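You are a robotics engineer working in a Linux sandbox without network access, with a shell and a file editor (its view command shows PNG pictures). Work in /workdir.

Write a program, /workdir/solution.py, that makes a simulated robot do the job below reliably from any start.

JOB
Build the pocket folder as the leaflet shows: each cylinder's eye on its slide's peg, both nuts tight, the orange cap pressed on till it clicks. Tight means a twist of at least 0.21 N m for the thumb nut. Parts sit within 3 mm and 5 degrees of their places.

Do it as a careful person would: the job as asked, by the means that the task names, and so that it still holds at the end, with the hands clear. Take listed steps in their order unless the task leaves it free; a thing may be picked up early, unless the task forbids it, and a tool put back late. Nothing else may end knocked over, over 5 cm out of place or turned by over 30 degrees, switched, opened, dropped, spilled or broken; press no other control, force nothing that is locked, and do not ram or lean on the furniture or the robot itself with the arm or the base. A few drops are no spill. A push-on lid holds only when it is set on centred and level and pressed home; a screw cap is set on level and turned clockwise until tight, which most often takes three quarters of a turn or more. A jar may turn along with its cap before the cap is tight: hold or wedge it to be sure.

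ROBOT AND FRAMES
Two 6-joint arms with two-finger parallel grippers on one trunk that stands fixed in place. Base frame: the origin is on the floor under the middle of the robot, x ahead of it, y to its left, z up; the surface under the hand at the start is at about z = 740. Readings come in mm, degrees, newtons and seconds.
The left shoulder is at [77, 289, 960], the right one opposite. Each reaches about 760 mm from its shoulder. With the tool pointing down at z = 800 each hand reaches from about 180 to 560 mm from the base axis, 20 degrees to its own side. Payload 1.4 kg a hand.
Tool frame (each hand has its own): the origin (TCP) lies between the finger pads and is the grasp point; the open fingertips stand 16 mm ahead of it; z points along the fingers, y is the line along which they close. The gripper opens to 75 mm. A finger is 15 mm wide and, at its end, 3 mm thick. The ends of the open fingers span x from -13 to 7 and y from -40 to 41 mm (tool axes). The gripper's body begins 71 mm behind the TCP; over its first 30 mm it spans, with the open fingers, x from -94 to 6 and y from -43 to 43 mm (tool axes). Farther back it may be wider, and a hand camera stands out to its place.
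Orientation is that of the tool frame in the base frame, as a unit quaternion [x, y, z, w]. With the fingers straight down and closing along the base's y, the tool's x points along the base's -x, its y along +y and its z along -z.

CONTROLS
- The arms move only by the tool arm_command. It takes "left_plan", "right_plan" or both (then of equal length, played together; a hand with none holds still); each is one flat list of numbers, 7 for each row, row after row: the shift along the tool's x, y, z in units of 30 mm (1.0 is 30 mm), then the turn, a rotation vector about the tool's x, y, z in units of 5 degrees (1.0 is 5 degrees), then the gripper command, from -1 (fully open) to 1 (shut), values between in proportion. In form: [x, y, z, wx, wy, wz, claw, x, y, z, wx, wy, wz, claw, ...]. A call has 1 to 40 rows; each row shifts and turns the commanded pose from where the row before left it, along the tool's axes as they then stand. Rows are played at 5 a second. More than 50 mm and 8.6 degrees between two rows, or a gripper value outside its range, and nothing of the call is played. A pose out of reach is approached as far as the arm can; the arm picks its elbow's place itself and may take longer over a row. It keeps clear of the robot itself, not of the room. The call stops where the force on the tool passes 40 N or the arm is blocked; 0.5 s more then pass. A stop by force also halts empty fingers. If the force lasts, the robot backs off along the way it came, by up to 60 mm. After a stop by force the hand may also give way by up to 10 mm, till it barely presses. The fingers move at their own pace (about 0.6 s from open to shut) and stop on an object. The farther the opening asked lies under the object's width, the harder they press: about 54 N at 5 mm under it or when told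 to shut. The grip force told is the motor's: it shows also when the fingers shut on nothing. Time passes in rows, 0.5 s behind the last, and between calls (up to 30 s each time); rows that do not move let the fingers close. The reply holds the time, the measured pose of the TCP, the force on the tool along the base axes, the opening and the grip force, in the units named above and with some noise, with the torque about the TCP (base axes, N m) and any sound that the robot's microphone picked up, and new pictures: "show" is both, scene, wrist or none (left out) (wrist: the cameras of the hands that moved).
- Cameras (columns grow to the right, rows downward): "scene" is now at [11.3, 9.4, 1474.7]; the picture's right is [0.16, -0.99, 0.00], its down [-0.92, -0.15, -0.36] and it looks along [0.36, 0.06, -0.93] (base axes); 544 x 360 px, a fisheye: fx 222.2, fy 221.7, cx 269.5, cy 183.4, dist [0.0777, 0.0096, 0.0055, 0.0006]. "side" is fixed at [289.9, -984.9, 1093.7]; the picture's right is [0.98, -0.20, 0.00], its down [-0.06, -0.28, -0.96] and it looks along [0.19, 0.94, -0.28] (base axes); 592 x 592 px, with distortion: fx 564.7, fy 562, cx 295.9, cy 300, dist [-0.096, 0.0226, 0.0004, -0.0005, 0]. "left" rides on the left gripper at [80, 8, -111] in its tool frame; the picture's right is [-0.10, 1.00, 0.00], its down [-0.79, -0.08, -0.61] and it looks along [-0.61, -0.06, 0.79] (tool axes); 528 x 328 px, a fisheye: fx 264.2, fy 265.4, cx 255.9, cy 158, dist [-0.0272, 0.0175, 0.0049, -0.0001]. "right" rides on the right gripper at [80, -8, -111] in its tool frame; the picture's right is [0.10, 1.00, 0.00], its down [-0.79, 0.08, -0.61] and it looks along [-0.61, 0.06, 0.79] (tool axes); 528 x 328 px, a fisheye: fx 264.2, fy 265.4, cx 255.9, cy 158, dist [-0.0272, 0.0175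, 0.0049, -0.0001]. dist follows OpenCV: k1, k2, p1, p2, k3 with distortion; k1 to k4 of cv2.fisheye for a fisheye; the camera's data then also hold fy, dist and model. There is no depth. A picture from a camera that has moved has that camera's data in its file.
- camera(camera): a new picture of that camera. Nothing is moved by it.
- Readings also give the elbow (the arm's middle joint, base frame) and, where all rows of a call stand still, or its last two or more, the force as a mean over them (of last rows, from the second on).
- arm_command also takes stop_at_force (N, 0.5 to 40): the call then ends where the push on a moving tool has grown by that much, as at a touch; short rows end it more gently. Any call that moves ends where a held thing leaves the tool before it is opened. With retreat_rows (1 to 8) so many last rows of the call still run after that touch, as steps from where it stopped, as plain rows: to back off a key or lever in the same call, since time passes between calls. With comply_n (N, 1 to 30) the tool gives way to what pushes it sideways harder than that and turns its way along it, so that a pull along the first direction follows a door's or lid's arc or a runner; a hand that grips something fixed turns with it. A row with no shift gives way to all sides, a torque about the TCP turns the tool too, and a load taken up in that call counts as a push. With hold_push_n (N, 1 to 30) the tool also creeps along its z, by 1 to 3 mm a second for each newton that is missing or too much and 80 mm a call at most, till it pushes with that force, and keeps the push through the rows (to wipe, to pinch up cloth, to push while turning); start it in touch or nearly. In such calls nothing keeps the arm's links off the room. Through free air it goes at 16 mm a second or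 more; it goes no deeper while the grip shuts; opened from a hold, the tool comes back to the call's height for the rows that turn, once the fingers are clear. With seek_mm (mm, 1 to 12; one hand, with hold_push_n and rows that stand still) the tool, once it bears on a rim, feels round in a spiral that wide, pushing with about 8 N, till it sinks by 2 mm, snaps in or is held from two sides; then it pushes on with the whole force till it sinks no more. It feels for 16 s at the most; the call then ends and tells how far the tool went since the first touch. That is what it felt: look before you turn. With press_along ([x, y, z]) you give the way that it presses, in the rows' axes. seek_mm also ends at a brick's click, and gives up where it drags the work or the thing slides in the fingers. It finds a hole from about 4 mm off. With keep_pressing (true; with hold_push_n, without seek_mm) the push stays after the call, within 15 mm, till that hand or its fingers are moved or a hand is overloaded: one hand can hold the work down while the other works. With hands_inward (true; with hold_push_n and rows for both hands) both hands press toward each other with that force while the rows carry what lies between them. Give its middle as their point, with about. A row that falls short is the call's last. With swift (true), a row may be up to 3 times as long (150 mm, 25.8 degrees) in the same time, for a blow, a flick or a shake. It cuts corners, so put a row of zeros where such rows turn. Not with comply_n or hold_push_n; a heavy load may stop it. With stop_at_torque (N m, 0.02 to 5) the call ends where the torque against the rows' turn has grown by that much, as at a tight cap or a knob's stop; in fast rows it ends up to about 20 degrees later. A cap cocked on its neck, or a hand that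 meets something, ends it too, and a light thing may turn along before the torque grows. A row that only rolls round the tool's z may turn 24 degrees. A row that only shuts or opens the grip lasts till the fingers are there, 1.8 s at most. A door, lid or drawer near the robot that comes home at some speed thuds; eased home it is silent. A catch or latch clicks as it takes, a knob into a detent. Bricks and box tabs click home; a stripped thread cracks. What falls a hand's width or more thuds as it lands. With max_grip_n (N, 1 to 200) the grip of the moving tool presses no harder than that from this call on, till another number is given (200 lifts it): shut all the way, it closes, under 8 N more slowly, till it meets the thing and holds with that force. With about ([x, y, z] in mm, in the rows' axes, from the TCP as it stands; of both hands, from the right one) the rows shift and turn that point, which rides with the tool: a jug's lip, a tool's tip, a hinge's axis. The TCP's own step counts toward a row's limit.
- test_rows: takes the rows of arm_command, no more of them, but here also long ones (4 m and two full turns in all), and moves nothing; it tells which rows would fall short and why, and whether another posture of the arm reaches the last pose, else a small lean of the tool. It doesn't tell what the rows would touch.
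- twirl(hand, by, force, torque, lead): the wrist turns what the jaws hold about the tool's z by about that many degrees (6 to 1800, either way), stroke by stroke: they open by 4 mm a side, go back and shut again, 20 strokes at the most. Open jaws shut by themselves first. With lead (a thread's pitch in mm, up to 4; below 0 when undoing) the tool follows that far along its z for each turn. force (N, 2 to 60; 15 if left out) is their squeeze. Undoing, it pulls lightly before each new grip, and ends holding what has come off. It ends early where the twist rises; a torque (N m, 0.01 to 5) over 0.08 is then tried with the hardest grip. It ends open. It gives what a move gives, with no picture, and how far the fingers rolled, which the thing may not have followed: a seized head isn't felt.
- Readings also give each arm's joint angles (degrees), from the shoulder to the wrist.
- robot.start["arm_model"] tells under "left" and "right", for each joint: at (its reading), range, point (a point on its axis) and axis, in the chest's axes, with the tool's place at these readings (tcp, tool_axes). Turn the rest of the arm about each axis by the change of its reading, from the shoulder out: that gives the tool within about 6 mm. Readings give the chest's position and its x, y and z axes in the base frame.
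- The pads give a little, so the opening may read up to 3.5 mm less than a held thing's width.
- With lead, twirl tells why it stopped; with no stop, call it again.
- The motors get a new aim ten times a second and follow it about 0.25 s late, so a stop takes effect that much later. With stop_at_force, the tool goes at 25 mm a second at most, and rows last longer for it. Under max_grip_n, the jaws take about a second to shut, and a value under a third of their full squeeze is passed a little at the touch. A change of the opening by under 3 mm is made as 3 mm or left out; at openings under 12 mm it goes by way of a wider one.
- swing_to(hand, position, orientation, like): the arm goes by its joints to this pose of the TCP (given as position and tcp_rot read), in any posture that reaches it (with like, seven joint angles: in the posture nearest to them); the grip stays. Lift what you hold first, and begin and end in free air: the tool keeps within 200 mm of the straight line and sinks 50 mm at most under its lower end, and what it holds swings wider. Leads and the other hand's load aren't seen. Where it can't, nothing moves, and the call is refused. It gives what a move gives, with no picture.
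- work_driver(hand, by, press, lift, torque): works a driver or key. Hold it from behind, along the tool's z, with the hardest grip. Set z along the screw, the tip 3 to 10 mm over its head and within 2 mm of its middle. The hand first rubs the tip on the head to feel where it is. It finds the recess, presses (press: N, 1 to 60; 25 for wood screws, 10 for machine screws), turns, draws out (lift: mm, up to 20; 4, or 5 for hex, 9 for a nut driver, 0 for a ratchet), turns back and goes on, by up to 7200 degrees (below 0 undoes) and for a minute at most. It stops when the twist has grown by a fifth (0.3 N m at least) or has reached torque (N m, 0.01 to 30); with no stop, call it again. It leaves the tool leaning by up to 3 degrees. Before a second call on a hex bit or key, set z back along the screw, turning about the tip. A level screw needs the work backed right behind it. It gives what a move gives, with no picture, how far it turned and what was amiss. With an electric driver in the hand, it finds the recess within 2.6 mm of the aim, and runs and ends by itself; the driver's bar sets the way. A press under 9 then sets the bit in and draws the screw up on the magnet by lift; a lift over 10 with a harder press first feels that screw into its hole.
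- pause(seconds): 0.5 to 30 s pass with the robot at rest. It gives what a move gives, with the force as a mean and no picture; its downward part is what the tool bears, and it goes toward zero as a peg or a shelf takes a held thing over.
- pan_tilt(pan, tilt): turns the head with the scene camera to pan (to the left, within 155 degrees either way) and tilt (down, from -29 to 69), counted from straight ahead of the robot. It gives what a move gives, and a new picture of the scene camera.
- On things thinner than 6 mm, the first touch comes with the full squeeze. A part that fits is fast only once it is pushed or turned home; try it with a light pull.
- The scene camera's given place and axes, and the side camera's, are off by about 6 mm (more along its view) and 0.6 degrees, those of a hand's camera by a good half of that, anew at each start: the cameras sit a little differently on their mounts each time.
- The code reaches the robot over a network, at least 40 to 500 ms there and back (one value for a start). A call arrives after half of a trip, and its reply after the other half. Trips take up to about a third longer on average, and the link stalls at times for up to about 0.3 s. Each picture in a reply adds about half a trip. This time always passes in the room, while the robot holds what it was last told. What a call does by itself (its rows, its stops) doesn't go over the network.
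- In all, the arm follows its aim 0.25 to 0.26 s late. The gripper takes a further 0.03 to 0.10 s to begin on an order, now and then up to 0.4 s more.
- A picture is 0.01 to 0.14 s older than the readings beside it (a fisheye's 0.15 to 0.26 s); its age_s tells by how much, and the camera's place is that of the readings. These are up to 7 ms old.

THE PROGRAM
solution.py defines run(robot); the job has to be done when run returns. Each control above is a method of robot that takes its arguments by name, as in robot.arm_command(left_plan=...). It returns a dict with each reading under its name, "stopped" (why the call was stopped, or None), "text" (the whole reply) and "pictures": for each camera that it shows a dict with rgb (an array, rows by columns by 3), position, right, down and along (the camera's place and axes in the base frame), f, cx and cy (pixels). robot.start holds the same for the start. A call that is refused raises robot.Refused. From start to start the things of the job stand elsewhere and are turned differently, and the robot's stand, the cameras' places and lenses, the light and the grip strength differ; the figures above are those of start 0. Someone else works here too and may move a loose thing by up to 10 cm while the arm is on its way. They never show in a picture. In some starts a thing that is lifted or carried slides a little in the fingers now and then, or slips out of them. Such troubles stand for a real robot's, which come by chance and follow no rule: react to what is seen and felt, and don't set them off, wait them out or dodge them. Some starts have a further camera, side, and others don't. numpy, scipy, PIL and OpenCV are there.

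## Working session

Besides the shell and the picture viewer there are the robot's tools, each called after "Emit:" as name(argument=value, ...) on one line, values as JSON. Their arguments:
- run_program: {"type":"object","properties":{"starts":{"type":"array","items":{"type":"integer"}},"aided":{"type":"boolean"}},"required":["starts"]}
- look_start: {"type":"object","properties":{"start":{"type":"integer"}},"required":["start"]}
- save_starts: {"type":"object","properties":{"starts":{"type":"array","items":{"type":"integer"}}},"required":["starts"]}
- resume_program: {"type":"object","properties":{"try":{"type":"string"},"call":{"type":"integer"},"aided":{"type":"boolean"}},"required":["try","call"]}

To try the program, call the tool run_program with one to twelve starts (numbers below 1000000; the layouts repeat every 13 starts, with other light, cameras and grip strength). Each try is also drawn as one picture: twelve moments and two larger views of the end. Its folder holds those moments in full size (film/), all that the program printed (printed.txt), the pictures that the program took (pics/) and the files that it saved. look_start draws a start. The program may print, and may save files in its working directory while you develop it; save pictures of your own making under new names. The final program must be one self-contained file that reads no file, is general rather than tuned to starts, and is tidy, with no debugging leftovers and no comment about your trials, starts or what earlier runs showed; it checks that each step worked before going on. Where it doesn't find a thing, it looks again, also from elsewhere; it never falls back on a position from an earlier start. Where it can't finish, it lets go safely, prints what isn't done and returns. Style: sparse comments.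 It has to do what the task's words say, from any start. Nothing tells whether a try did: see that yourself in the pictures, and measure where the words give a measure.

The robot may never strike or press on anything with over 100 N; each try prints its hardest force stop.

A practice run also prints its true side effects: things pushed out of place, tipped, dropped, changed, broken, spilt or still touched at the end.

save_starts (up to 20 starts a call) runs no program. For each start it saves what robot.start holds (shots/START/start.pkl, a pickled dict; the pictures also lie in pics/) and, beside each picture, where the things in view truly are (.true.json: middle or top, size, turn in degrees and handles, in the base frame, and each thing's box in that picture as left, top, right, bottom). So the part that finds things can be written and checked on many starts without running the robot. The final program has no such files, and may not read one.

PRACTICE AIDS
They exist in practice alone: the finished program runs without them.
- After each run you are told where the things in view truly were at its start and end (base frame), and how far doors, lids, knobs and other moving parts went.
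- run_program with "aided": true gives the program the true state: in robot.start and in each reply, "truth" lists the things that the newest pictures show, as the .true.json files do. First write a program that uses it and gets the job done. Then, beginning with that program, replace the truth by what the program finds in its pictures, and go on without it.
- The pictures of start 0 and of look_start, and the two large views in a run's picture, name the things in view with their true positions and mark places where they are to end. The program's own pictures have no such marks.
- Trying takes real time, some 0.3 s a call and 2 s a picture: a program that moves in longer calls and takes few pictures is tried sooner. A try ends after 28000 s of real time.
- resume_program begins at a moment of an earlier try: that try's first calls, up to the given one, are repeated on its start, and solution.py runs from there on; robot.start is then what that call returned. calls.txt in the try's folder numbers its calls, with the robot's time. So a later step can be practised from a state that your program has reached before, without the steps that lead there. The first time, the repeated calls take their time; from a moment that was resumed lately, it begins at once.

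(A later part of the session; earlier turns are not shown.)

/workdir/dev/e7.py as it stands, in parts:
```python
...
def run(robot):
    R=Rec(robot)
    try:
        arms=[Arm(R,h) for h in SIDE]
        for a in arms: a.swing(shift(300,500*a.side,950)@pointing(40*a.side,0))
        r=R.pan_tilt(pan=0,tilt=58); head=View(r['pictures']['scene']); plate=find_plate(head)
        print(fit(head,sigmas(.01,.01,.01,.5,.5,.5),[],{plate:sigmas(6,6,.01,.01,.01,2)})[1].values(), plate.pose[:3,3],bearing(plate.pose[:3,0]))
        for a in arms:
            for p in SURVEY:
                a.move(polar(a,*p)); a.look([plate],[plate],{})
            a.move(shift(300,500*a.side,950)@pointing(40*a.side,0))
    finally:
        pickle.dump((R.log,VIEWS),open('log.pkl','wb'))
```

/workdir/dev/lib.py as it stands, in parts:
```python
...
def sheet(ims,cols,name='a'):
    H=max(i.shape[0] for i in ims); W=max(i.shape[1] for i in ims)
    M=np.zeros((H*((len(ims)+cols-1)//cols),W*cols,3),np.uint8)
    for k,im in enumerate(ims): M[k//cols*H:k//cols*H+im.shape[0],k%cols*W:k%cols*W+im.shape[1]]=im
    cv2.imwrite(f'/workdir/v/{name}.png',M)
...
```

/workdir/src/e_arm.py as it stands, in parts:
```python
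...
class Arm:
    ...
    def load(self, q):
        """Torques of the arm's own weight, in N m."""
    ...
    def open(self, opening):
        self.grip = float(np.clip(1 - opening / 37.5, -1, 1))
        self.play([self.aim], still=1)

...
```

Emit:
run_program(starts=[0,1,2,3,4,5,6,7,8,9,10,11], aided=true)

```text
start 0: the program ran to its end; ended at 52 s after 33 calls; force stops 0; side effects: none; picture: runs/013_start0/film.png
truly, at the start (base frame, mm): pocket template middle [343.0, 268.0, 750.0], turned -33.0 degrees; long folding slide middle [743.0, 339.0, 752.0], turned 6.0 degrees; air cylinder middle [342.0, -87.0, 757.0], turned 45.0 degrees; long folding slide middle [549.0, 427.0, 752.0], turned -39.0 degrees; air cylinder middle [276.0, -184.0, 757.0], turned 155.0 degrees; short folding slide middle [641.0, 251.0, 752.0], turned 156.0 degrees; air cylinder middle [656.0, -282.0, 757.0], turned 174.0 degrees; short folding slide middle [345.0, 63.0, 752.0], turned 153.0 degrees; air cylinder middle [637.0, -361.0, 757.0], turned -17.0 degrees; bridge bar middle [552.0, -477.0, 745.0], turned 8.0 degrees; spacer sleeve middle [621.0, -221.0, 751.0], turned 31.0 degrees; spacer sleeve middle [412.0, -367.0, 751.0], turned 113.0 degrees; thumb nut middle [430.0, -244.0, 747.0], turned -54.0 degrees; thumb nut middle [555.0, -284.0, 747.0], turned 123.0 degrees; size coding cap middle [505.0, -344.0, 752.0], turned -51.0 degrees
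truly, at the end (base frame, mm): pocket template middle [343.0, 268.0, 750.0], turned -33.0 degrees; long folding slide middle [743.0, 339.0, 752.0], turned 6.0 degrees; air cylinder middle [342.0, -87.0, 757.0], turned 45.0 degrees; long folding slide middle [549.0, 427.0, 752.0], turned -39.0 degrees; air cylinder middle [276.0, -184.0, 757.0], turned 155.0 degrees; short folding slide middle [641.0, 251.0, 752.0], turned 156.0 degrees; air cylinder middle [656.0, -282.0, 757.0], turned 174.0 degrees; short folding slide middle [345.0, 63.0, 752.0], turned 153.0 degrees; air cylinder middle [637.0, -361.0, 757.0], turned -17.0 degrees; bridge bar middle [552.0, -477.0, 745.0], turned 8.0 degrees; spacer sleeve middle [621.0, -221.0, 751.0], turned 31.0 degrees; spacer sleeve middle [412.0, -367.0, 751.0], turned 113.0 degrees; thumb nut middle [430.0, -244.0, 747.0], turned -54.0 degrees; thumb nut middle [555.0, -284.0, 747.0], turned 123.0 degrees; size coding cap middle [505.0, -344.0, 752.0], turned -51.0 degrees
dict_values([(np.float64(0.7870966332887902), np.float64(173.12996468046742))]) [558.31 -17.96 752.  ] -0.16892092793589528
 look 0 l cam [-3.14  1.93  4.17 -2.5   2.13 -0.5 ] plate:0.93/381
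 look 1 l cam [ 4.71 -0.69  0.88  0.13 -0.16  0.24] plate:0.91/359
 look 2 l cam [-0.99 -0.19  1.53 -0.56 -0.03 -0.3 ] plate:0.86/347
 look 3 l cam [-0.68  2.97 -3.45 -0.87  0.2  -0.36] plate:0.91/75
 look 4 l cam [ 4.33  5.53 -0.24 -0.29 -0.39 -0.16] plate:0.86/218
 look 5 l cam [-1.26 -0.29  0.65 -0.14  0.   -0.18] plate:0.89/347
 look 6 l cam [0. 0. 0. 0. 0. 0.]
 look 7 r cam [ 0.68 15.    3.69  3.13 -3.46  2.2 ] plate:0.93/324
 look 8 r cam [-5.71 -2.4   0.29  0.37 -0.   -0.13] plate:0.93/358
 look 9 r cam [-0.26 -1.32  2.65 -0.75  0.31  0.58] plate:0.91/398
 look 10 r cam [ 0.26  0.85 -2.44 -0.32 -0.23  0.11] plate:0.88/93
 look 11 r cam [-1.73  3.22  1.78 -0.5  -0.01 -0.24] plate:0.86/277
 look 12 r cam [-0.38 -0.52 -0.03  0.    0.3   0.24] plate:0.91/425
 look 13 r cam [ 0.27  0.84 -0.32 -0.22  0.05  0.02] plate:0.90/48

start 1: the program ran to its end; ended at 56 s after 33 calls; force stops 0; side effects: none; picture: runs/013_start1/film.png
truly, at the start (base frame, mm): pocket template middle [352.0, 427.0, 750.0], turned -14.0 degrees; long folding slide middle [241.0, 270.0, 752.0], turned -131.0 degrees; air cylinder middle [404.0, -146.0, 757.0], turned 167.0 degrees; long folding slide middle [675.0, 568.0, 752.0], turned 78.0 degrees; air cylinder middle [270.0, -22.0, 757.0], turned 65.0 degrees; short folding slide middle [539.0, 464.0, 752.0], turned 4.0 degrees; air cylinder middle [338.0, 91.0, 757.0], turned -153.0 degrees; short folding slide middle [551.0, 385.0, 752.0], turned -167.0 degrees; air cylinder middle [569.0, -233.0, 757.0], turned 134.0 degrees; bridge bar middle [410.0, -382.0, 745.0], turned -117.0 degrees; spacer sleeve middle [374.0, -87.0, 751.0], turned -25.0 degrees; spacer sleeve middle [418.0, -89.0, 751.0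], turned -37.0 degrees; thumb nut middle [764.0, -292.0, 747.0], turned 18.0 degrees; thumb nut middle [712.0, -182.0, 747.0], turned -84.0 degrees; size coding cap middle [268.0, -116.0, 752.0], turned 81.0 degrees
truly, at the end (base frame, mm): pocket template middle [352.0, 427.0, 750.0], turned -14.0 degrees; long folding slide middle [241.0, 270.0, 752.0], turned -131.0 degrees; air cylinder middle [404.0, -146.0, 757.0], turned 167.0 degrees; long folding slide middle [675.0, 568.0, 752.0], turned 78.0 degrees; air cylinder middle [270.0, -22.0, 757.0], turned 65.0 degrees; short folding slide middle [539.0, 464.0, 752.0], turned 4.0 degrees; air cylinder middle [338.0, 91.0, 757.0], turned -153.0 degrees; short folding slide middle [551.0, 385.0, 752.0], turned -167.0 degrees; air cylinder middle [569.0, -233.0, 757.0], turned 134.0 degrees; bridge bar middle [410.0, -382.0, 745.0], turned -117.0 degrees; spacer sleeve middle [374.0, -87.0, 751.0], turned -25.0 degrees; spacer sleeve middle [418.0, -89.0, 751.0], turned -37.0 degrees; thumb nut middle [764.0, -292.0, 747.0], turned 18.0 degrees; thumb nut middle [712.0, -182.0, 747.0], turned -84.0 degrees; size coding cap middle [268.0, -116.0, 752.0], turned 81.0 degrees
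dict_values([(np.float64(0.8820038777184315), np.float64(177.56245595540602))]) [498.68 130.49 752.  ] -0.5371525498887253
 look 0 l cam [ 2.62 -1.59  0.04 -0.96 -0.42  1.3 ] plate:0.91/419
 look 1 l cam [ 1.87 -1.48  1.1  -0.01  0.48  0.42] plate:0.91/461
 look 2 l cam [-0.68  2.41  1.27 -0.27 -0.31 -0.06] plate:0.90/391
 look 3 l cam [-0.89  1.79 -0.71 -0.8   0.27 -0.06] plate:0.91/307
 look 4 l cam [ 1.9   2.08 -0.9  -0.16 -0.35 -0.36] plate:0.88/332
 look 5 l cam [-0.46  0.37 -0.24 -0.01 -0.05 -0.16] plate:0.90/377
 look 6 l cam [-0.06 -0.01 -0.77  0.01  0.17 -0.13] plate:0.94/112
 look 7 r cam [ 4.96 -2.4   0.22 -1.3  -0.75 -1.23] plate:0.92/362
 look 8 r cam [-1.82  1.46  1.92  0.16 -0.59 -0.35] plate:0.91/456
 look 9 r cam [-0.19  0.3   0.93 -0.32  0.28  0.28] plate:0.92/225
 look 10 r cam [ 0.58  2.71 -1.1  -0.56 -0.14  0.14] plate:0.94/115
 look 11 r cam [-0.04  0.39 -0.98 -0.13  0.36  0.3 ] plate:0.89/166
 look 12 r cam [ 0.01 -0.3  -0.04 -0.07  0.2   0.2 ] plate:0.85/276
 look 13 r cam [ 0.  0.  0.  0. -0. -0.]

start 2: the program ran to its end; ended at 57 s after 33 calls; force stops 0; side effects: none; picture: runs/013_start2/film.png
truly, at the start (base frame, mm): pocket template middle [216.0, 6.0, 750.0], turned 59.0 degrees; long folding slide middle [477.0, 301.0, 752.0], turned 141.0 degrees; air cylinder middle [478.0, -493.0, 757.0], turned -18.0 degrees; long folding slide middle [446.0, 140.0, 752.0], turned 110.0 degrees; air cylinder middle [481.0, -587.0, 757.0], turned 46.0 degrees; short folding slide middle [642.0, 362.0, 752.0], turned 45.0 degrees; air cylinder middle [263.0, -162.0, 757.0], turned -173.0 degrees; short folding slide middle [555.0, 164.0, 752.0], turned -125.0 degrees; air cylinder middle [714.0, -439.0, 757.0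], turned -150.0 degrees; bridge bar middle [243.0, -518.0, 745.0], turned 23.0 degrees; spacer sleeve middle [450.0, -655.0, 751.0], turned 147.0 degrees; spacer sleeve middle [559.0, -452.0, 751.0], turned 146.0 degrees; thumb nut middle [643.0, -339.0, 747.0], turned 120.0 degrees; thumb nut middle [376.0, -367.0, 747.0], turned 46.0 degrees; size coding cap middle [585.0, -363.0, 752.0], turned 19.0 degrees
truly, at the end (base frame, mm): pocket template middle [216.0, 6.0, 750.0], turned 59.0 degrees; long folding slide middle [477.0, 301.0, 752.0], turned 141.0 degrees; air cylinder middle [478.0, -493.0, 757.0], turned -18.0 degrees; long folding slide middle [446.0, 140.0, 752.0], turned 110.0 degrees; air cylinder middle [481.0, -587.0, 757.0], turned 46.0 degrees; short folding slide middle [642.0, 362.0, 752.0], turned 45.0 degrees; air cylinder middle [263.0, -162.0, 757.0], turned -173.0 degrees; short folding slide middle [555.0, 164.0, 752.0], turned -125.0 degrees; air cylinder middle [714.0, -439.0, 757.0], turned -150.0 degrees; bridge bar middle [243.0, -518.0, 745.0], turned 23.0 degrees; spacer sleeve middle [450.0, -655.0, 751.0], turned 147.0 degrees; spacer sleeve middle [559.0, -452.0, 751.0], turned 146.0 degrees; thumb nut middle [643.0, -339.0, 747.0], turned 120.0 degrees; thumb nut middle [376.0, -367.0, 747.0], turned 46.0 degrees; size coding cap middle [585.0, -363.0, 752.0], turned 19.0 degrees; folded jeans middle [532.0, 834.0, 846.0], turned 84.0 degrees
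dict_values([(np.float64(0.8967980494720392), np.float64(177.67799039795125))]) [ 496.03 -111.47  752.  ] 0.28667441005454214
 look 0 l cam [10.3  -0.91 -6.17  2.41 -0.1  -0.12] plate:0.85/362
 look 1 l cam [4.45 0.01 0.92 0.41 0.33 0.56] plate:0.92/436
 look 2 l cam [ 0.2   1.09  0.73 -0.21 -0.4  -0.51] plate:0.88/254
 look 3 l cam [ 0.43  2.08  0.26 -0.71  0.36 -0.24] plate:0.90/138
 look 4 l cam [ 1.26  1.7  -0.79 -0.3  -0.18 -0.08] plate:0.86/137
 look 5 l cam [-0.55  0.25 -0.55  0.04 -0.22 -0.18] plate:0.87/235
 look 6 l cam [-0.  0.  0. -0.  0. -0.]
 look 7 r cam [ 5.19  7.62  0.46  1.82 -0.11 -1.06] plate:0.83/477
 look 8 r cam [-2.47 -0.26  1.67  0.04 -0.57 -0.29] plate:0.91/480
 look 9 r cam [-0.12  0.1  -0.04 -0.12  0.05  0.14] plate:0.84/395
 look 10 r cam [ 0.14  0.53  0.05 -0.64 -0.06  0.11] plate:0.91/312
 look 11 r cam [-0.8   0.75  0.62 -0.18  0.14  0.06] plate:0.86/359
 look 12 r cam [-0.12 -0.08 -0.54 -0.12  0.16  0.  ] plate:0.90/448
 look 13 r cam [-0.25 -0.33 -0.27  0.04 -0.07  0.03] plate:0.88/136

start 3: the program crashed; ended at 4 s after 3 calls; force stops 0; side effects: none; picture: runs/013_start3/film.png
truly, at the start (base frame, mm): pocket template middle [531.0, 275.0, 750.0], turned -81.0 degrees; long folding slide middle [264.0, 186.0, 752.0], turned -46.0 degrees; air cylinder middle [365.0, -267.0, 757.0], turned 80.0 degrees; long folding slide middle [727.0, 434.0, 752.0], turned 6.0 degrees; air cylinder middle [582.0, -339.0, 757.0], turned 137.0 degrees; short folding slide middle [315.0, 376.0, 752.0], turned -87.0 degrees; air cylinder middle [342.0, 40.0, 757.0], turned -162.0 degrees; short folding slide middle [545.0, 404.0, 752.0], turned 55.0 degrees; air cylinder middle [659.0, -263.0, 757.0], turned -91.0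 degrees; bridge bar middle [302.0, -454.0, 745.0], turned 16.0 degrees; spacer sleeve middle [773.0, -383.0, 751.0], turned -142.0 degrees; spacer sleeve middle [586.0, -250.0, 751.0], turned 44.0 degrees; thumb nut middle [463.0, -278.0, 747.0], turned -44.0 degrees; thumb nut middle [467.0, -392.0, 747.0], turned 59.0 degrees; size coding cap middle [685.0, -419.0, 752.0], turned 159.0 degrees
truly, at the end (base frame, mm): pocket template middle [531.0, 275.0, 750.0], turned -81.0 degrees; long folding slide middle [264.0, 186.0, 752.0], turned -46.0 degrees; air cylinder middle [365.0, -267.0, 757.0], turned 80.0 degrees; long folding slide middle [727.0, 434.0, 752.0], turned 6.0 degrees; air cylinder middle [582.0, -339.0, 757.0], turned 137.0 degrees; short folding slide middle [315.0, 376.0, 752.0], turned -87.0 degrees; air cylinder middle [342.0, 40.0, 757.0], turned -162.0 degrees; short folding slide middle [545.0, 404.0, 752.0], turned 55.0 degrees; air cylinder middle [659.0, -263.0, 757.0], turned -91.0 degrees; bridge bar middle [302.0, -454.0, 745.0], turned 16.0 degrees; spacer sleeve middle [773.0, -383.0, 751.0], turned -142.0 degrees; spacer sleeve middle [586.0, -250.0, 751.0], turned 44.0 degrees; thumb nut middle [463.0, -278.0, 747.0], turned -44.0 degrees; thumb nut middle [467.0, -392.0, 747.0], turned 59.0 degrees; size coding cap middle [685.0, -419.0, 752.0], turned 159.0 degrees
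Traceback (most recent call last):
  File "solution.py", line 848, in run
    print(fit(head,sigmas(.01,.01,.01,.5,.5,.5),[],{plate:sigmas(6,6,.01,.01,.01,2)})[1].values(), plate.pose[:3,3],bearing(plate.pose[:3,0]))
          ~~~^^^^^^^^^^^^^^^^^^^^^^^^^^^^^^^^^^^^^^^^^^^^^^^^^^^^^^^^^^^^^^^^^^^^^^^^
  File "solution.py", line 469, in fit
    start = [view.pose] + [inv(view.pose) @ t.pose if t is held else t.pose for t in loose]
                                            ^^^^^^
AttributeError: 'NoneType' object has no attribute 'pose'

start 4: the program ran to its end; ended at 56 s after 33 calls; force stops 0; side effects: none; picture: runs/013_start4/film.png
truly, at the start (base frame, mm): pocket template middle [493.0, 367.0, 750.0], turned -90.0 degrees; long folding slide middle [452.0, 602.0, 752.0], turned 161.0 degrees; air cylinder middle [362.0, -139.0, 757.0], turned 52.0 degrees; long folding slide middle [664.0, 424.0, 752.0], turned -177.0 degrees; air cylinder middle [384.0, 71.0, 757.0], turned -171.0 degrees; short folding slide middle [740.0, 293.0, 752.0], turned 60.0 degrees; air cylinder middle [406.0, 200.0, 757.0], turned 179.0 degrees; short folding slide middle [374.0, 481.0, 752.0], turned -150.0 degrees; air cylinder middle [684.0, -269.0, 757.0], turned -178.0 degrees; bridge bar middle [362.0, -288.0, 745.0], turned -5.0 degrees; spacer sleeve middle [531.0, -291.0, 751.0], turned 2.0 degrees; spacer sleeve middle [541.0, -149.0, 751.0], turned -118.0 degrees; thumb nut middle [795.0, -280.0, 747.0], turned -27.0 degrees; thumb nut middle [501.0, -203.0, 747.0], turned 37.0 degrees; size coding cap middle [620.0, -127.0, 752.0], turned -80.0 degrees
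truly, at the end (base frame, mm): pocket template middle [493.0, 367.0, 750.0], turned -90.0 degrees; long folding slide middle [452.0, 602.0, 752.0], turned 161.0 degrees; air cylinder middle [362.0, -139.0, 757.0], turned 52.0 degrees; long folding slide middle [664.0, 424.0, 752.0], turned -177.0 degrees; air cylinder middle [384.0, 71.0, 757.0], turned -171.0 degrees; short folding slide middle [740.0, 293.0, 752.0], turned 60.0 degrees; air cylinder middle [406.0, 200.0, 757.0], turned 179.0 degrees; short folding slide middle [374.0, 481.0, 752.0], turned -150.0 degrees; air cylinder middle [684.0, -269.0, 757.0], turned -178.0 degrees; bridge bar middle [362.0, -288.0, 745.0], turned -5.0 degrees; spacer sleeve middle [531.0, -291.0, 751.0], turned 2.0 degrees; spacer sleeve middle [541.0, -149.0, 751.0], turned -118.0 degrees; thumb nut middle [795.0, -280.0, 747.0], turned -27.0 degrees; thumb nut middle [501.0, -203.0, 747.0], turned 37.0 degrees; size coding cap middle [620.0, -127.0, 752.0], turned -80.0 degrees
dict_values([(np.float64(0.8890975708292476), np.float64(173.4973252987651))]) [546.9   81.73 752.  ] 0.07592024029366501
 look 0 l cam [ 6.68 -0.59 -0.5  -0.04 -2.1   1.2 ] plate:0.90/451
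 look 1 l cam [ 2.95 -0.94  1.73  0.21  0.27  0.26] plate:0.92/456
 look 2 l cam [-0.72 -0.59 -1.6  -0.42 -0.58 -0.05] plate:0.88/432
 look 3 l cam [-0.3   0.7  -0.03 -0.77  0.23  0.06] plate:0.90/234
 look 4 l cam [ 3.1   2.69 -1.13 -0.26 -0.25 -0.35] plate:0.87/284
 look 5 l cam [ 0.47  0.18 -0.24  0.03 -0.07 -0.02] plate:0.88/437
 look 6 l cam [-0.64  0.33 -0.27 -0.01 -0.02 -0.05] plate:0.92/73
 look 7 r cam [17.09 -0.72 -1.38 -1.66 -4.49  1.59] plate:0.89/338
 look 8 r cam [-2.19 -1.46  1.24  0.15 -0.39 -0.25] plate:0.87/352
 look 9 r cam [ 0.25 -0.14  2.12 -0.64 -0.14  0.05] plate:0.89/231
 look 10 r cam [-1.09  2.01 -3.88 -0.53 -0.4  -0.1 ] plate:0.81/68
 look 11 r cam [-3.37  5.68  0.88 -0.25  0.42  0.38] plate:0.83/187
 look 12 r cam [-0.12 -0.15  0.14 -0.21  0.2   0.1 ] plate:0.86/330
 look 13 r cam [-0. -0.  0.  0.  0. -0.]

start 5: the program ran to its end; ended at 52 s after 33 calls; force stops 0; side effects: none; picture: runs/013_start5/film.png
truly, at the start (base frame, mm): pocket template middle [274.0, 105.0, 750.0], turned -93.0 degrees; long folding slide middle [487.0, 532.0, 752.0], turned -173.0 degrees; air cylinder middle [799.0, -232.0, 757.0], turned 46.0 degrees; long folding slide middle [732.0, 554.0, 752.0], turned -20.0 degrees; air cylinder middle [543.0, -314.0, 757.0], turned -129.0 degrees; short folding slide middle [484.0, 399.0, 752.0], turned -162.0 degrees; air cylinder middle [509.0, -144.0, 757.0], turned -51.0 degrees; short folding slide middle [606.0, 485.0, 752.0], turned -149.0 degrees; air cylinder middle [640.0, -200.0, 757.0], turned 59.0 degrees; bridge bar middle [373.0, -410.0, 745.0], turned -46.0 degrees; spacer sleeve middle [708.0, -214.0, 751.0], turned 164.0 degrees; spacer sleeve middle [373.0,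 58.0, 751.0], turned -124.0 degrees; thumb nut middle [359.0, -19.0, 747.0], turned 65.0 degrees; thumb nut middle [395.0, -170.0, 747.0], turned 128.0 degrees; size coding cap middle [694.0, -284.0, 752.0], turned 31.0 degrees
truly, at the end (base frame, mm): pocket template middle [274.0, 105.0, 750.0], turned -93.0 degrees; long folding slide middle [487.0, 532.0, 752.0], turned -173.0 degrees; air cylinder middle [799.0, -232.0, 757.0], turned 46.0 degrees; long folding slide middle [732.0, 554.0, 752.0], turned -20.0 degrees; air cylinder middle [543.0, -314.0, 757.0], turned -129.0 degrees; short folding slide middle [484.0, 399.0, 752.0], turned -162.0 degrees; air cylinder middle [509.0, -144.0, 757.0], turned -51.0 degrees; short folding slide middle [606.0, 485.0, 752.0], turned -149.0 degrees; air cylinder middle [640.0, -200.0, 757.0], turned 59.0 degrees; bridge bar middle [373.0, -410.0, 745.0], turned -46.0 degrees; spacer sleeve middle [708.0, -214.0, 751.0], turned 164.0 degrees; spacer sleeve middle [373.0, 58.0, 751.0], turned -124.0 degrees; thumb nut middle [359.0, -19.0, 747.0], turned 65.0 degrees; thumb nut middle [395.0, -170.0, 747.0], turned 128.0 degrees; size coding cap middle [694.0, -284.0, 752.0], turned 31.0 degrees
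dict_values([(np.float64(0.8724734150342327), np.float64(173.37269680850423))]) [541.3   80.62 752.  ] -0.468768508780884
 look 0 l cam [-9.85 -9.77 -2.84 -2.92  1.17  0.8 ] plate:0.89/460
 look 1 l cam [ 1.34 -0.2   0.96 -0.23  0.31  0.18] plate:0.90/448
 look 2 l cam [-1.26 -0.81  0.39 -0.35  0.12 -0.4 ] plate:0.91/440
 look 3 l cam [-0.17  2.76 -2.33 -0.86  0.17 -0.07] plate:0.86/250
 look 4 l cam [ 3.01  5.12 -0.14 -0.32 -0.21 -0.01] plate:0.84/279
 look 5 l cam [-0.05  0.11  0.59 -0.15 -0.36 -0.28] plate:0.87/448
 look 6 l cam [-0.15  0.48 -0.41 -0.11  0.07 -0.09] plate:0.91/67
 look 7 r cam [11.3  -4.43 -4.15 -0.39 -1.8   0.48] plate:0.91/327
 look 8 r cam [-2.21  0.07  2.29  0.2  -0.43 -0.47] plate:0.93/374
 look 9 r cam [ 0.49 -0.72  1.5  -0.5  -0.22  0.55] plate:0.89/233
 look 10 r cam [-0.38  2.12 -2.37 -0.65 -0.31 -0.04] plate:0.91/70
 look 11 r cam [-4.51  5.33 -0.12 -0.3   0.42  0.35] plate:0.88/188
 look 12 r cam [ 0.22 -0.27 -0.78  0.02  0.33 -0.22] plate:0.86/315
 look 13 r cam [-0.  0.  0. -0. -0.  0.]

start 6: the program ran to its end; ended at 50 s after 33 calls; force stops 0; side effects: none; picture: runs/013_start6/film.png
truly, at the start (base frame, mm): pocket template middle [458.0, 260.0, 750.0], turned -172.0 degrees; long folding slide middle [395.0, 400.0, 752.0], turned 80.0 degrees; air cylinder middle [459.0, -307.0, 757.0], turned -85.0 degrees; long folding slide middle [787.0, 330.0, 752.0], turned -18.0 degrees; air cylinder middle [564.0, -221.0, 757.0], turned -164.0 degrees; short folding slide middle [608.0, 356.0, 752.0], turned -154.0 degrees; air cylinder middle [276.0, -225.0, 757.0], turned 131.0 degrees; short folding slide middle [637.0, 251.0, 752.0], turned 148.0 degrees; air cylinder middle [705.0, -319.0, 757.0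], turned -98.0 degrees; bridge bar middle [463.0, -491.0, 745.0], turned 98.0 degrees; spacer sleeve middle [534.0, -313.0, 751.0], turned -167.0 degrees; spacer sleeve middle [670.0, -248.0, 751.0], turned 93.0 degrees; thumb nut middle [323.0, -49.0, 747.0], turned 69.0 degrees; thumb nut middle [349.0, -326.0, 747.0], turned -49.0 degrees; size coding cap middle [573.0, -401.0, 752.0], turned -102.0 degrees
truly, at the end (base frame, mm): pocket template middle [458.0, 260.0, 750.0], turned -172.0 degrees; long folding slide middle [395.0, 400.0, 752.0], turned 80.0 degrees; air cylinder middle [459.0, -307.0, 757.0], turned -85.0 degrees; long folding slide middle [787.0, 330.0, 752.0], turned -18.0 degrees; air cylinder middle [564.0, -221.0, 757.0], turned -164.0 degrees; short folding slide middle [608.0, 356.0, 752.0], turned -154.0 degrees; air cylinder middle [276.0, -225.0, 757.0], turned 131.0 degrees; short folding slide middle [637.0, 251.0, 752.0], turned 148.0 degrees; air cylinder middle [705.0, -319.0, 757.0], turned -98.0 degrees; bridge bar middle [463.0, -491.0, 745.0], turned 98.0 degrees; spacer sleeve middle [534.0, -313.0, 751.0], turned -167.0 degrees; spacer sleeve middle [670.0, -248.0, 751.0], turned 93.0 degrees; thumb nut middle [323.0, -49.0, 747.0], turned 69.0 degrees; thumb nut middle [349.0, -326.0, 747.0], turned -49.0 degrees; size coding cap middle [573.0, -401.0, 752.0], turned -102.0 degrees
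dict_values([(np.float64(0.7690016008435422), np.float64(175.44726868760213))]) [553.86 -33.46 752.  ] 0.6573353590302498
 look 0 l cam [-0.67 10.17  6.94 -0.53 -3.51  2.22] plate:0.91/351
 look 1 l cam [2.41 1.23 2.94 0.3  0.1  0.35] plate:0.91/326
 look 2 l cam [-3.91 -2.22 -2.54 -0.15 -0.25 -0.27] plate:0.88/314
 look 3 l cam [-0.96  0.92  0.53 -0.32 -0.3  -0.13] plate:0.44/34
 look 4 l cam [ 4.18  2.48 -1.77 -0.43 -0.31  0.16] plate:0.82/200
 look 5 l cam [ 0.6  -1.19 -0.03  0.16  0.03 -0.08] plate:0.86/319
 look 6 l cam [-0.  0.  0.  0.  0.  0.]
 look 7 r cam [-15.71   0.74  -3.8    0.66  -0.17  -1.36] plate:0.90/362
 look 8 r cam [-5.37 -1.33 -0.68  0.49  0.14 -0.35] plate:0.91/381
 look 9 r cam [-1.   -1.53  3.17 -0.83 -0.16  0.85] plate:0.89/434
 look 10 r cam [-0.33  2.09 -3.49 -0.7  -0.16  0.1 ] plate:0.84/146
 look 11 r cam [-3.5   4.62  0.84 -0.16 -0.01 -0.46] plate:0.84/278
 look 12 r cam [-0.15 -0.38  0.71 -0.13  0.13  0.32] plate:0.88/453
 look 13 r cam [-0.01  0.18 -0.02 -0.11  0.05 -0.19] plate:0.71/55

start 7: the program ran to its end; ended at 58 s after 33 calls; force stops 0; side effects: none; picture: runs/013_start7/film.png
truly, at the start (base frame, mm): pocket template middle [617.0, 333.0, 750.0], turned 104.0 degrees; long folding slide middle [447.0, 327.0, 752.0], turned 177.0 degrees; air cylinder middle [607.0, -322.0, 757.0], turned -118.0 degrees; long folding slide middle [405.0, 484.0, 752.0], turned -71.0 degrees; air cylinder middle [327.0, -68.0, 757.0], turned 50.0 degrees; short folding slide middle [558.0, 564.0, 752.0], turned 141.0 degrees; air cylinder middle [261.0, -221.0, 757.0], turned -129.0 degrees; short folding slide middle [277.0, 271.0, 752.0], turned 5.0 degrees; air cylinder middle [640.0, -213.0, 757.0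], turned -113.0 degrees; bridge bar middle [528.0, -466.0, 745.0], turned 33.0 degrees; spacer sleeve middle [326.0, -212.0, 751.0], turned -1.0 degrees; thumb nut middle [466.0, -281.0, 747.0], turned 122.0 degrees; thumb nut middle [770.0, -278.0, 747.0], turned -123.0 degrees; size coding cap middle [556.0, -173.0, 752.0], turned 4.0 degrees
truly, at the end (base frame, mm): pocket template middle [617.0, 333.0, 750.0], turned 104.0 degrees; long folding slide middle [447.0, 327.0, 752.0], turned 177.0 degrees; air cylinder middle [607.0, -322.0, 757.0], turned -118.0 degrees; long folding slide middle [405.0, 484.0, 752.0], turned -71.0 degrees; air cylinder middle [327.0, -68.0, 757.0], turned 50.0 degrees; short folding slide middle [558.0, 564.0, 752.0], turned 141.0 degrees; air cylinder middle [261.0, -221.0, 757.0], turned -129.0 degrees; short folding slide middle [277.0, 271.0, 752.0], turned 5.0 degrees; air cylinder middle [640.0, -213.0, 757.0], turned -113.0 degrees; bridge bar middle [528.0, -466.0, 745.0], turned 33.0 degrees; spacer sleeve middle [326.0, -212.0, 751.0], turned -1.0 degrees; spacer sleeve middle [772.0, -187.0, 751.0], turned -6.0 degrees; thumb nut middle [466.0, -281.0, 747.0], turned 122.0 degrees; thumb nut middle [770.0, -278.0, 747.0], turned -123.0 degrees; size coding cap middle [556.0, -173.0, 752.0], turned 4.0 degrees
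dict_values([(np.float64(0.8532036572173146), np.float64(174.0417194325268))]) [544.9   13.23 752.  ] 0.0041542338769619104
 look 0 l cam [-21.06   1.27   4.1   -2.59   0.47  -2.65] plate:0.93/379
 look 1 l cam [ 1.94  1.07  1.47  0.12  0.08 -0.1 ] plate:0.92/384
 look 2 l cam [-1.61 -2.65 -1.03 -0.37 -0.23 -0.2 ] plate:0.89/376
 look 3 l cam [-0.28  3.36 -2.21 -0.64  0.26 -0.05] plate:0.91/88
 look 4 l cam [ 1.19  2.26 -0.42 -0.36 -0.21 -0.12] plate:0.87/238
 look 5 l cam [-1.23  0.11 -0.51 -0.02 -0.13  0.05] plate:0.88/379
 look 6 l cam [ 0.22  0.24  0.05 -0.09  0.05 -0.02] plate:0.79/8
 look 7 r cam [-16.37  -7.34  -9.12  -0.09   2.1   -1.47] plate:0.91/336
 look 8 r cam [-3.36 -0.87  2.07  0.44 -0.02 -0.02] plate:0.90/364
 look 9 r cam [-0.96 -3.28  0.74 -0.67  0.37  0.08] plate:0.87/349
 look 10 r cam [ 0.57  2.51 -4.5  -0.55 -0.16  0.22] plate:0.87/86
 look 11 r cam [-3.3   6.33  1.61 -0.4   0.25  0.01] plate:0.83/234
 look 12 r cam [-0.37 -0.06 -0.65 -0.14 -0.09 -0.07] plate:0.86/381
 look 13 r cam [ 0.09  0.35 -0.35 -0.11  0.06 -0.05] plate:0.76/21

start 8: the program ran to its end; ended at 55 s after 33 calls; force stops 0; side effects: none; picture: runs/013_start8/film.png
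truly, at the start (base frame, mm): pocket template middle [296.0, 203.0, 750.0], turned -147.0 degrees; long folding slide middle [612.0, 328.0, 752.0], turned -175.0 degrees; air cylinder middle [364.0, -217.0, 757.0], turned -151.0 degrees; long folding slide middle [624.0, 218.0, 752.0], turned 82.0 degrees; air cylinder middle [255.0, -172.0, 757.0], turned -60.0 degrees; short folding slide middle [405.0, 488.0, 752.0], turned -116.0 degrees; air cylinder middle [714.0, -348.0, 757.0], turned 133.0 degrees; short folding slide middle [498.0, 255.0, 752.0], turned -125.0 degrees; air cylinder middle [474.0, -401.0, 757.0], turned 115.0 degrees; bridge bar middle [242.0, -385.0, 745.0], turned -159.0 degrees; spacer sleeve middle [528.0, -480.0, 751.0], turned 39.0 degrees; spacer sleeve middle [460.0, -241.0, 751.0], turned 62.0 degrees; thumb nut middle [510.0, -292.0, 747.0], turned 50.0 degrees; thumb nut middle [618.0, -402.0, 747.0], turned 154.0 degrees; size coding cap middle [302.0, -299.0, 752.0], turned 2.0 degrees
truly, at the end (base frame, mm): pocket template middle [296.0, 203.0, 750.0], turned -147.0 degrees; long folding slide middle [612.0, 328.0, 752.0], turned -175.0 degrees; air cylinder middle [364.0, -217.0, 757.0], turned -151.0 degrees; long folding slide middle [624.0, 218.0, 752.0], turned 82.0 degrees; air cylinder middle [255.0, -172.0, 757.0], turned -60.0 degrees; short folding slide middle [405.0, 488.0, 752.0], turned -116.0 degrees; air cylinder middle [714.0, -348.0, 757.0], turned 133.0 degrees; short folding slide middle [498.0, 255.0, 752.0], turned -125.0 degrees; air cylinder middle [474.0, -401.0, 757.0], turned 115.0 degrees; bridge bar middle [242.0, -385.0, 745.0], turned -159.0 degrees; spacer sleeve middle [528.0, -480.0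, 751.0], turned 39.0 degrees; spacer sleeve middle [460.0, -241.0, 751.0], turned 62.0 degrees; thumb nut middle [510.0, -292.0, 747.0], turned 50.0 degrees; thumb nut middle [618.0, -402.0, 747.0], turned 154.0 degrees; size coding cap middle [302.0, -299.0, 752.0], turned 2.0 degrees
dict_values([(np.float64(0.8000584801537708), np.float64(177.97979713590394))]) [509.9  -11.15 752.  ] 0.3299928389274785
 look 0 l cam [13.63  6.72  0.    1.46  1.61 -3.66] plate:0.87/441
 look 1 l cam [ 3.7  -1.34 -0.03  0.69  0.21 -0.06] plate:0.89/411
 look 2 l cam [-0.47  1.02  2.3  -0.6  -0.3  -0.36] plate:0.82/343
 look 3 l cam [ 0.91  1.52 -2.82 -0.33  0.33 -0.22] plate:0.87/100
 look 4 l cam [ 0.84  2.54 -0.47 -0.53 -0.19 -0.21] plate:0.83/223
 look 5 l cam [-0.66 -0.24  0.33 -0.04 -0.2  -0.21] plate:0.89/293
 look 6 l cam [0. 0. 0. 0. 0. 0.]
 look 7 r cam [-2.78 12.98  7.83  0.39  0.71  1.56] plate:0.90/395
 look 8 r cam [-3.32 -0.78  1.73  0.32 -0.25 -0.03] plate:0.93/470
 look 9 r cam [ 0.85 -0.26  1.16 -0.62  0.48  0.28] plate:0.91/408
 look 10 r cam [ 1.22  1.43 -2.06 -0.42 -0.26  0.19] plate:0.90/168
 look 11 r cam [-0.92  1.08  0.96 -0.29  0.27  0.27] plate:0.88/260
 look 12 r cam [-0.11 -0.27 -0.25 -0.03  0.06  0.07] plate:0.87/349
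 look 13 r cam [-0.13  0.7  -0.37 -0.16 -0.06  0.1 ] plate:0.84/40

start 9: the program ran to its end; ended at 54 s after 33 calls; force stops 0; side effects: none; picture: runs/013_start9/film.png
truly, at the start (base frame, mm): pocket template middle [370.0, 267.0, 750.0], turned 85.0 degrees; long folding slide middle [377.0, 393.0, 752.0], turned 100.0 degrees; air cylinder middle [254.0, 54.0, 757.0], turned 165.0 degrees; long folding slide middle [737.0, 272.0, 752.0], turned -86.0 degrees; air cylinder middle [421.0, -271.0, 757.0], turned -113.0 degrees; short folding slide middle [510.0, 403.0, 752.0], turned 160.0 degrees; air cylinder middle [300.0, -43.0, 757.0], turned 49.0 degrees; short folding slide middle [608.0, 270.0, 752.0], turned -109.0 degrees; air cylinder middle [628.0, -300.0, 757.0], turned -100.0 degrees; bridge bar middle [541.0, -514.0, 745.0], turned 54.0 degrees; spacer sleeve middle [334.0, -428.0, 751.0], turned 149.0 degrees; spacer sleeve middle [282.0, -136.0, 751.0], turned 40.0 degrees; thumb nut middle [357.0, -373.0, 747.0], turned 130.0 degrees; thumb nut middle [678.0, -413.0, 747.0], turned -165.0 degrees; size coding cap middle [657.0, -55.0, 752.0], turned 48.0 degrees
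truly, at the end (base frame, mm): pocket template middle [370.0, 267.0, 750.0], turned 85.0 degrees; long folding slide middle [377.0, 393.0, 752.0], turned 100.0 degrees; air cylinder middle [254.0, 54.0, 757.0], turned 165.0 degrees; long folding slide middle [737.0, 272.0, 752.0], turned -86.0 degrees; air cylinder middle [421.0, -271.0, 757.0], turned -113.0 degrees; short folding slide middle [510.0, 403.0, 752.0], turned 160.0 degrees; air cylinder middle [300.0, -43.0, 757.0], turned 49.0 degrees; short folding slide middle [608.0, 270.0, 752.0], turned -109.0 degrees; air cylinder middle [628.0, -300.0, 757.0], turned -100.0 degrees; bridge bar middle [541.0, -514.0, 745.0], turned 54.0 degrees; spacer sleeve middle [334.0, -428.0, 751.0], turned 149.0 degrees; spacer sleeve middle [282.0, -136.0, 751.0], turned 40.0 degrees; thumb nut middle [357.0, -373.0, 747.0], turned 130.0 degrees; thumb nut middle [678.0, -413.0, 747.0], turned -165.0 degrees; size coding cap middle [657.0, -55.0, 752.0], turned 48.0 degrees
dict_values([(np.float64(0.8711119134808424), np.float64(179.77016301491335))]) [491.65 -18.67 752.  ] 0.1784121086958443
 look 0 l cam [-1.68 -2.39 -4.98  0.57 -0.03  0.53] plate:0.88/447
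 look 1 l cam [ 2.73 -0.4   2.02  0.12  0.32  0.26] plate:0.91/425
 look 2 l cam [ 0.3  -1.35  0.41 -0.16 -0.15 -0.58] plate:0.89/344
 look 3 l cam [-0.66  3.34 -1.65 -0.59  0.21 -0.26] plate:0.87/120
 look 4 l cam [ 2.31  1.59 -0.69 -0.11 -0.33  0.11] plate:0.83/224
 look 5 l cam [ 0.44 -0.21 -0.24 -0.03 -0.32 -0.37] plate:0.88/293
 look 6 l cam [0. 0. 0. 0. 0. 0.]
 look 7 r cam [ 5.78 -0.86 -5.05  1.38 -1.81  3.07] plate:0.90/405
 look 8 r cam [-1.84 -0.13  0.29  0.58 -0.17 -0.09] plate:0.92/511
 look 9 r cam [ 0.29  1.35  2.75 -0.37  0.3   0.29] plate:0.91/377
 look 10 r cam [-0.21  0.79 -1.43 -0.4  -0.17  0.21] plate:0.90/167
 look 11 r cam [-1.81  2.29  0.08 -0.32  0.25  0.03] plate:0.91/290
 look 12 r cam [ 0.37 -0.31  0.29 -0.03  0.06  0.1 ] plate:0.88/336
 look 13 r cam [-0.03  0.59 -0.37 -0.13 -0.03  0.1 ] plate:0.89/38

start 10: the program crashed; ended at 4 s after 3 calls; force stops 0; side effects: none; picture: runs/013_start10/film.png
truly, at the start (base frame, mm): pocket template middle [308.0, 208.0, 750.0], turned -167.0 degrees; long folding slide middle [482.0, 298.0, 752.0], turned -5.0 degrees; air cylinder middle [506.0, -268.0, 757.0], turned -106.0 degrees; long folding slide middle [713.0, 388.0, 752.0], turned 163.0 degrees; air cylinder middle [480.0, -362.0, 757.0], turned 148.0 degrees; short folding slide middle [508.0, 409.0, 752.0], turned -105.0 degrees; air cylinder middle [285.0, -118.0, 757.0], turned -80.0 degrees; short folding slide middle [349.0, 38.0, 752.0], turned 111.0 degrees; air cylinder middle [677.0, -259.0, 757.0], turned -180.0 degrees; bridge bar middle [521.0, -526.0, 745.0], turned -51.0 degrees; spacer sleeve middle [349.0, -347.0, 751.0], turned 37.0 degrees; spacer sleeve middle [331.0, -25.0, 751.0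], turned 62.0 degrees; thumb nut middle [786.0, -234.0, 747.0], turned -145.0 degrees; thumb nut middle [581.0, -389.0, 747.0], turned 62.0 degrees; size coding cap middle [779.0, -296.0, 752.0], turned -67.0 degrees
truly, at the end (base frame, mm): pocket template middle [308.0, 208.0, 750.0], turned -167.0 degrees; long folding slide middle [482.0, 298.0, 752.0], turned -5.0 degrees; air cylinder middle [506.0, -268.0, 757.0], turned -106.0 degrees; long folding slide middle [713.0, 388.0, 752.0], turned 163.0 degrees; air cylinder middle [480.0, -362.0, 757.0], turned 148.0 degrees; short folding slide middle [508.0, 409.0, 752.0], turned -105.0 degrees; air cylinder middle [285.0, -118.0, 757.0], turned -80.0 degrees; short folding slide middle [349.0, 38.0, 752.0], turned 111.0 degrees; air cylinder middle [677.0, -259.0, 757.0], turned -180.0 degrees; bridge bar middle [521.0, -526.0, 745.0], turned -51.0 degrees; spacer sleeve middle [349.0, -347.0, 751.0], turned 37.0 degrees; spacer sleeve middle [331.0, -25.0, 751.0], turned 62.0 degrees; thumb nut middle [786.0, -234.0, 747.0], turned -145.0 degrees; thumb nut middle [581.0, -389.0, 747.0], turned 62.0 degrees; size coding cap middle [779.0, -296.0, 752.0], turned -67.0 degrees
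Traceback (most recent call last):
  File "solution.py", line 848, in run
    print(fit(head,sigmas(.01,.01,.01,.5,.5,.5),[],{plate:sigmas(6,6,.01,.01,.01,2)})[1].values(), plate.pose[:3,3],bearing(plate.pose[:3,0]))
          ~~~^^^^^^^^^^^^^^^^^^^^^^^^^^^^^^^^^^^^^^^^^^^^^^^^^^^^^^^^^^^^^^^^^^^^^^^^
  File "solution.py", line 469, in fit
    start = [view.pose] + [inv(view.pose) @ t.pose if t is held else t.pose for t in loose]
                                            ^^^^^^
AttributeError: 'NoneType' object has no attribute 'pose'

start 11: the program ran to its end; ended at 60 s after 33 calls; force stops 0; side effects: none; picture: runs/013_start11/film.png
truly, at the start (base frame, mm): pocket template middle [312.0, 136.0, 750.0], turned -124.0 degrees; long folding slide middle [429.0, 387.0, 752.0], turned -178.0 degrees; air cylinder middle [592.0, -541.0, 757.0], turned -45.0 degrees; long folding slide middle [569.0, 372.0, 752.0], turned -140.0 degrees; air cylinder middle [477.0, 156.0, 757.0], turned 142.0 degrees; short folding slide middle [771.0, 203.0, 752.0], turned -175.0 degrees; air cylinder middle [442.0, -465.0, 757.0], turned -103.0 degrees; short folding slide middle [642.0, 234.0, 752.0], turned 99.0 degrees; air cylinder middle [610.0, -328.0, 757.0], turned -57.0 degrees; bridge bar middle [290.0, -489.0, 745.0], turned -104.0 degrees; spacer sleeve middle [329.0, -324.0, 751.0], turned -13.0 degrees; spacer sleeve middle [312.0, -208.0, 751.0], turned -43.0 degrees; thumb nut middle [651.0, -434.0, 747.0], turned 8.0 degrees; thumb nut middle [495.0, -329.0, 747.0], turned -61.0 degrees; size coding cap middle [560.0, -450.0, 752.0], turned -125.0 degrees
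truly, at the end (base frame, mm): pocket template middle [312.0, 136.0, 750.0], turned -124.0 degrees; long folding slide middle [429.0, 387.0, 752.0], turned -178.0 degrees; air cylinder middle [592.0, -541.0, 757.0], turned -45.0 degrees; long folding slide middle [569.0, 372.0, 752.0], turned -140.0 degrees; air cylinder middle [477.0, 156.0, 757.0], turned 142.0 degrees; short folding slide middle [771.0, 203.0, 752.0], turned -175.0 degrees; air cylinder middle [442.0, -465.0, 757.0], turned -103.0 degrees; short folding slide middle [642.0, 234.0, 752.0], turned 99.0 degrees; air cylinder middle [610.0, -328.0, 757.0], turned -57.0 degrees; bridge bar middle [290.0, -489.0, 745.0], turned -104.0 degrees; spacer sleeve middle [329.0, -324.0, 751.0], turned -13.0 degrees; spacer sleeve middle [312.0, -208.0, 751.0], turned -43.0 degrees; thumb nut middle [651.0, -434.0, 747.0], turned 8.0 degrees; thumb nut middle [495.0, -329.0, 747.0], turned -61.0 degrees; size coding cap middle [560.0, -450.0, 752.0], turned -125.0 degrees
dict_values([(np.float64(0.8168949812741099), np.float64(174.04397660932898))]) [546.26 -76.66 752.  ] -0.19921920747472577
 look 0 l cam [ 5.45  9.57 -0.7   3.03 -1.76  2.6 ] plate:0.87/301
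 look 1 l cam [2.02 0.25 2.39 0.28 0.57 0.11] plate:0.92/373
 look 2 l cam [-1.65 -0.    1.42 -0.3  -0.37 -0.06] plate:0.92/239
 look 3 l cam [ 1.2   0.37 -1.41 -0.27  0.28  0.  ] plate:0.88/48
 look 4 l cam [ 1.34  0.97 -1.75 -0.24 -0.15 -0.12] plate:0.88/175
 look 5 l cam [-0.81  0.15 -0.75 -0.04 -0.32 -0.18] plate:0.87/303
 look 6 l cam [-0.  0.  0. -0. -0. -0.]
 look 7 r cam [-4.79 -0.31 -3.67  1.19 -1.13 -1.54] plate:0.88/432
 look 8 r cam [-1.87 -1.45  1.33  0.06 -0.99 -0.48] plate:0.90/479
 look 9 r cam [ 0.16  1.6   0.61 -0.64  0.17 -0.  ] plate:0.86/440
 look 10 r cam [-1.5  -0.22 -0.76 -0.46 -0.66 -0.11] plate:0.81/211
 look 11 r cam [-1.94  4.18  1.02 -0.57  0.23  0.35] plate:0.82/312
 look 12 r cam [ 0.77  0.16 -0.18 -0.12  0.18  0.15] plate:0.83/462
 look 13 r cam [ 0.89  1.22  0.3  -0.21 -0.1   0.13] plate:0.91/77
```

```bash
cd /workdir/dev && cat > h1.py <<'E'
from lib import *
ims=[]
for s in range(12):
    L,V=pickle.load(open(f'/workdir/runs/013_start{s}/log.pkl','rb'))
    im=L[3][2]['pictures']['scene']['rgb'][...,::-1].copy(); cv2.putText(im,str(s),(5,20),0,.7,(0,255,255),2); ims.append(im[:300])
sheet(ims,3)
E
python3 h1.py
```

```text
(no output)
```

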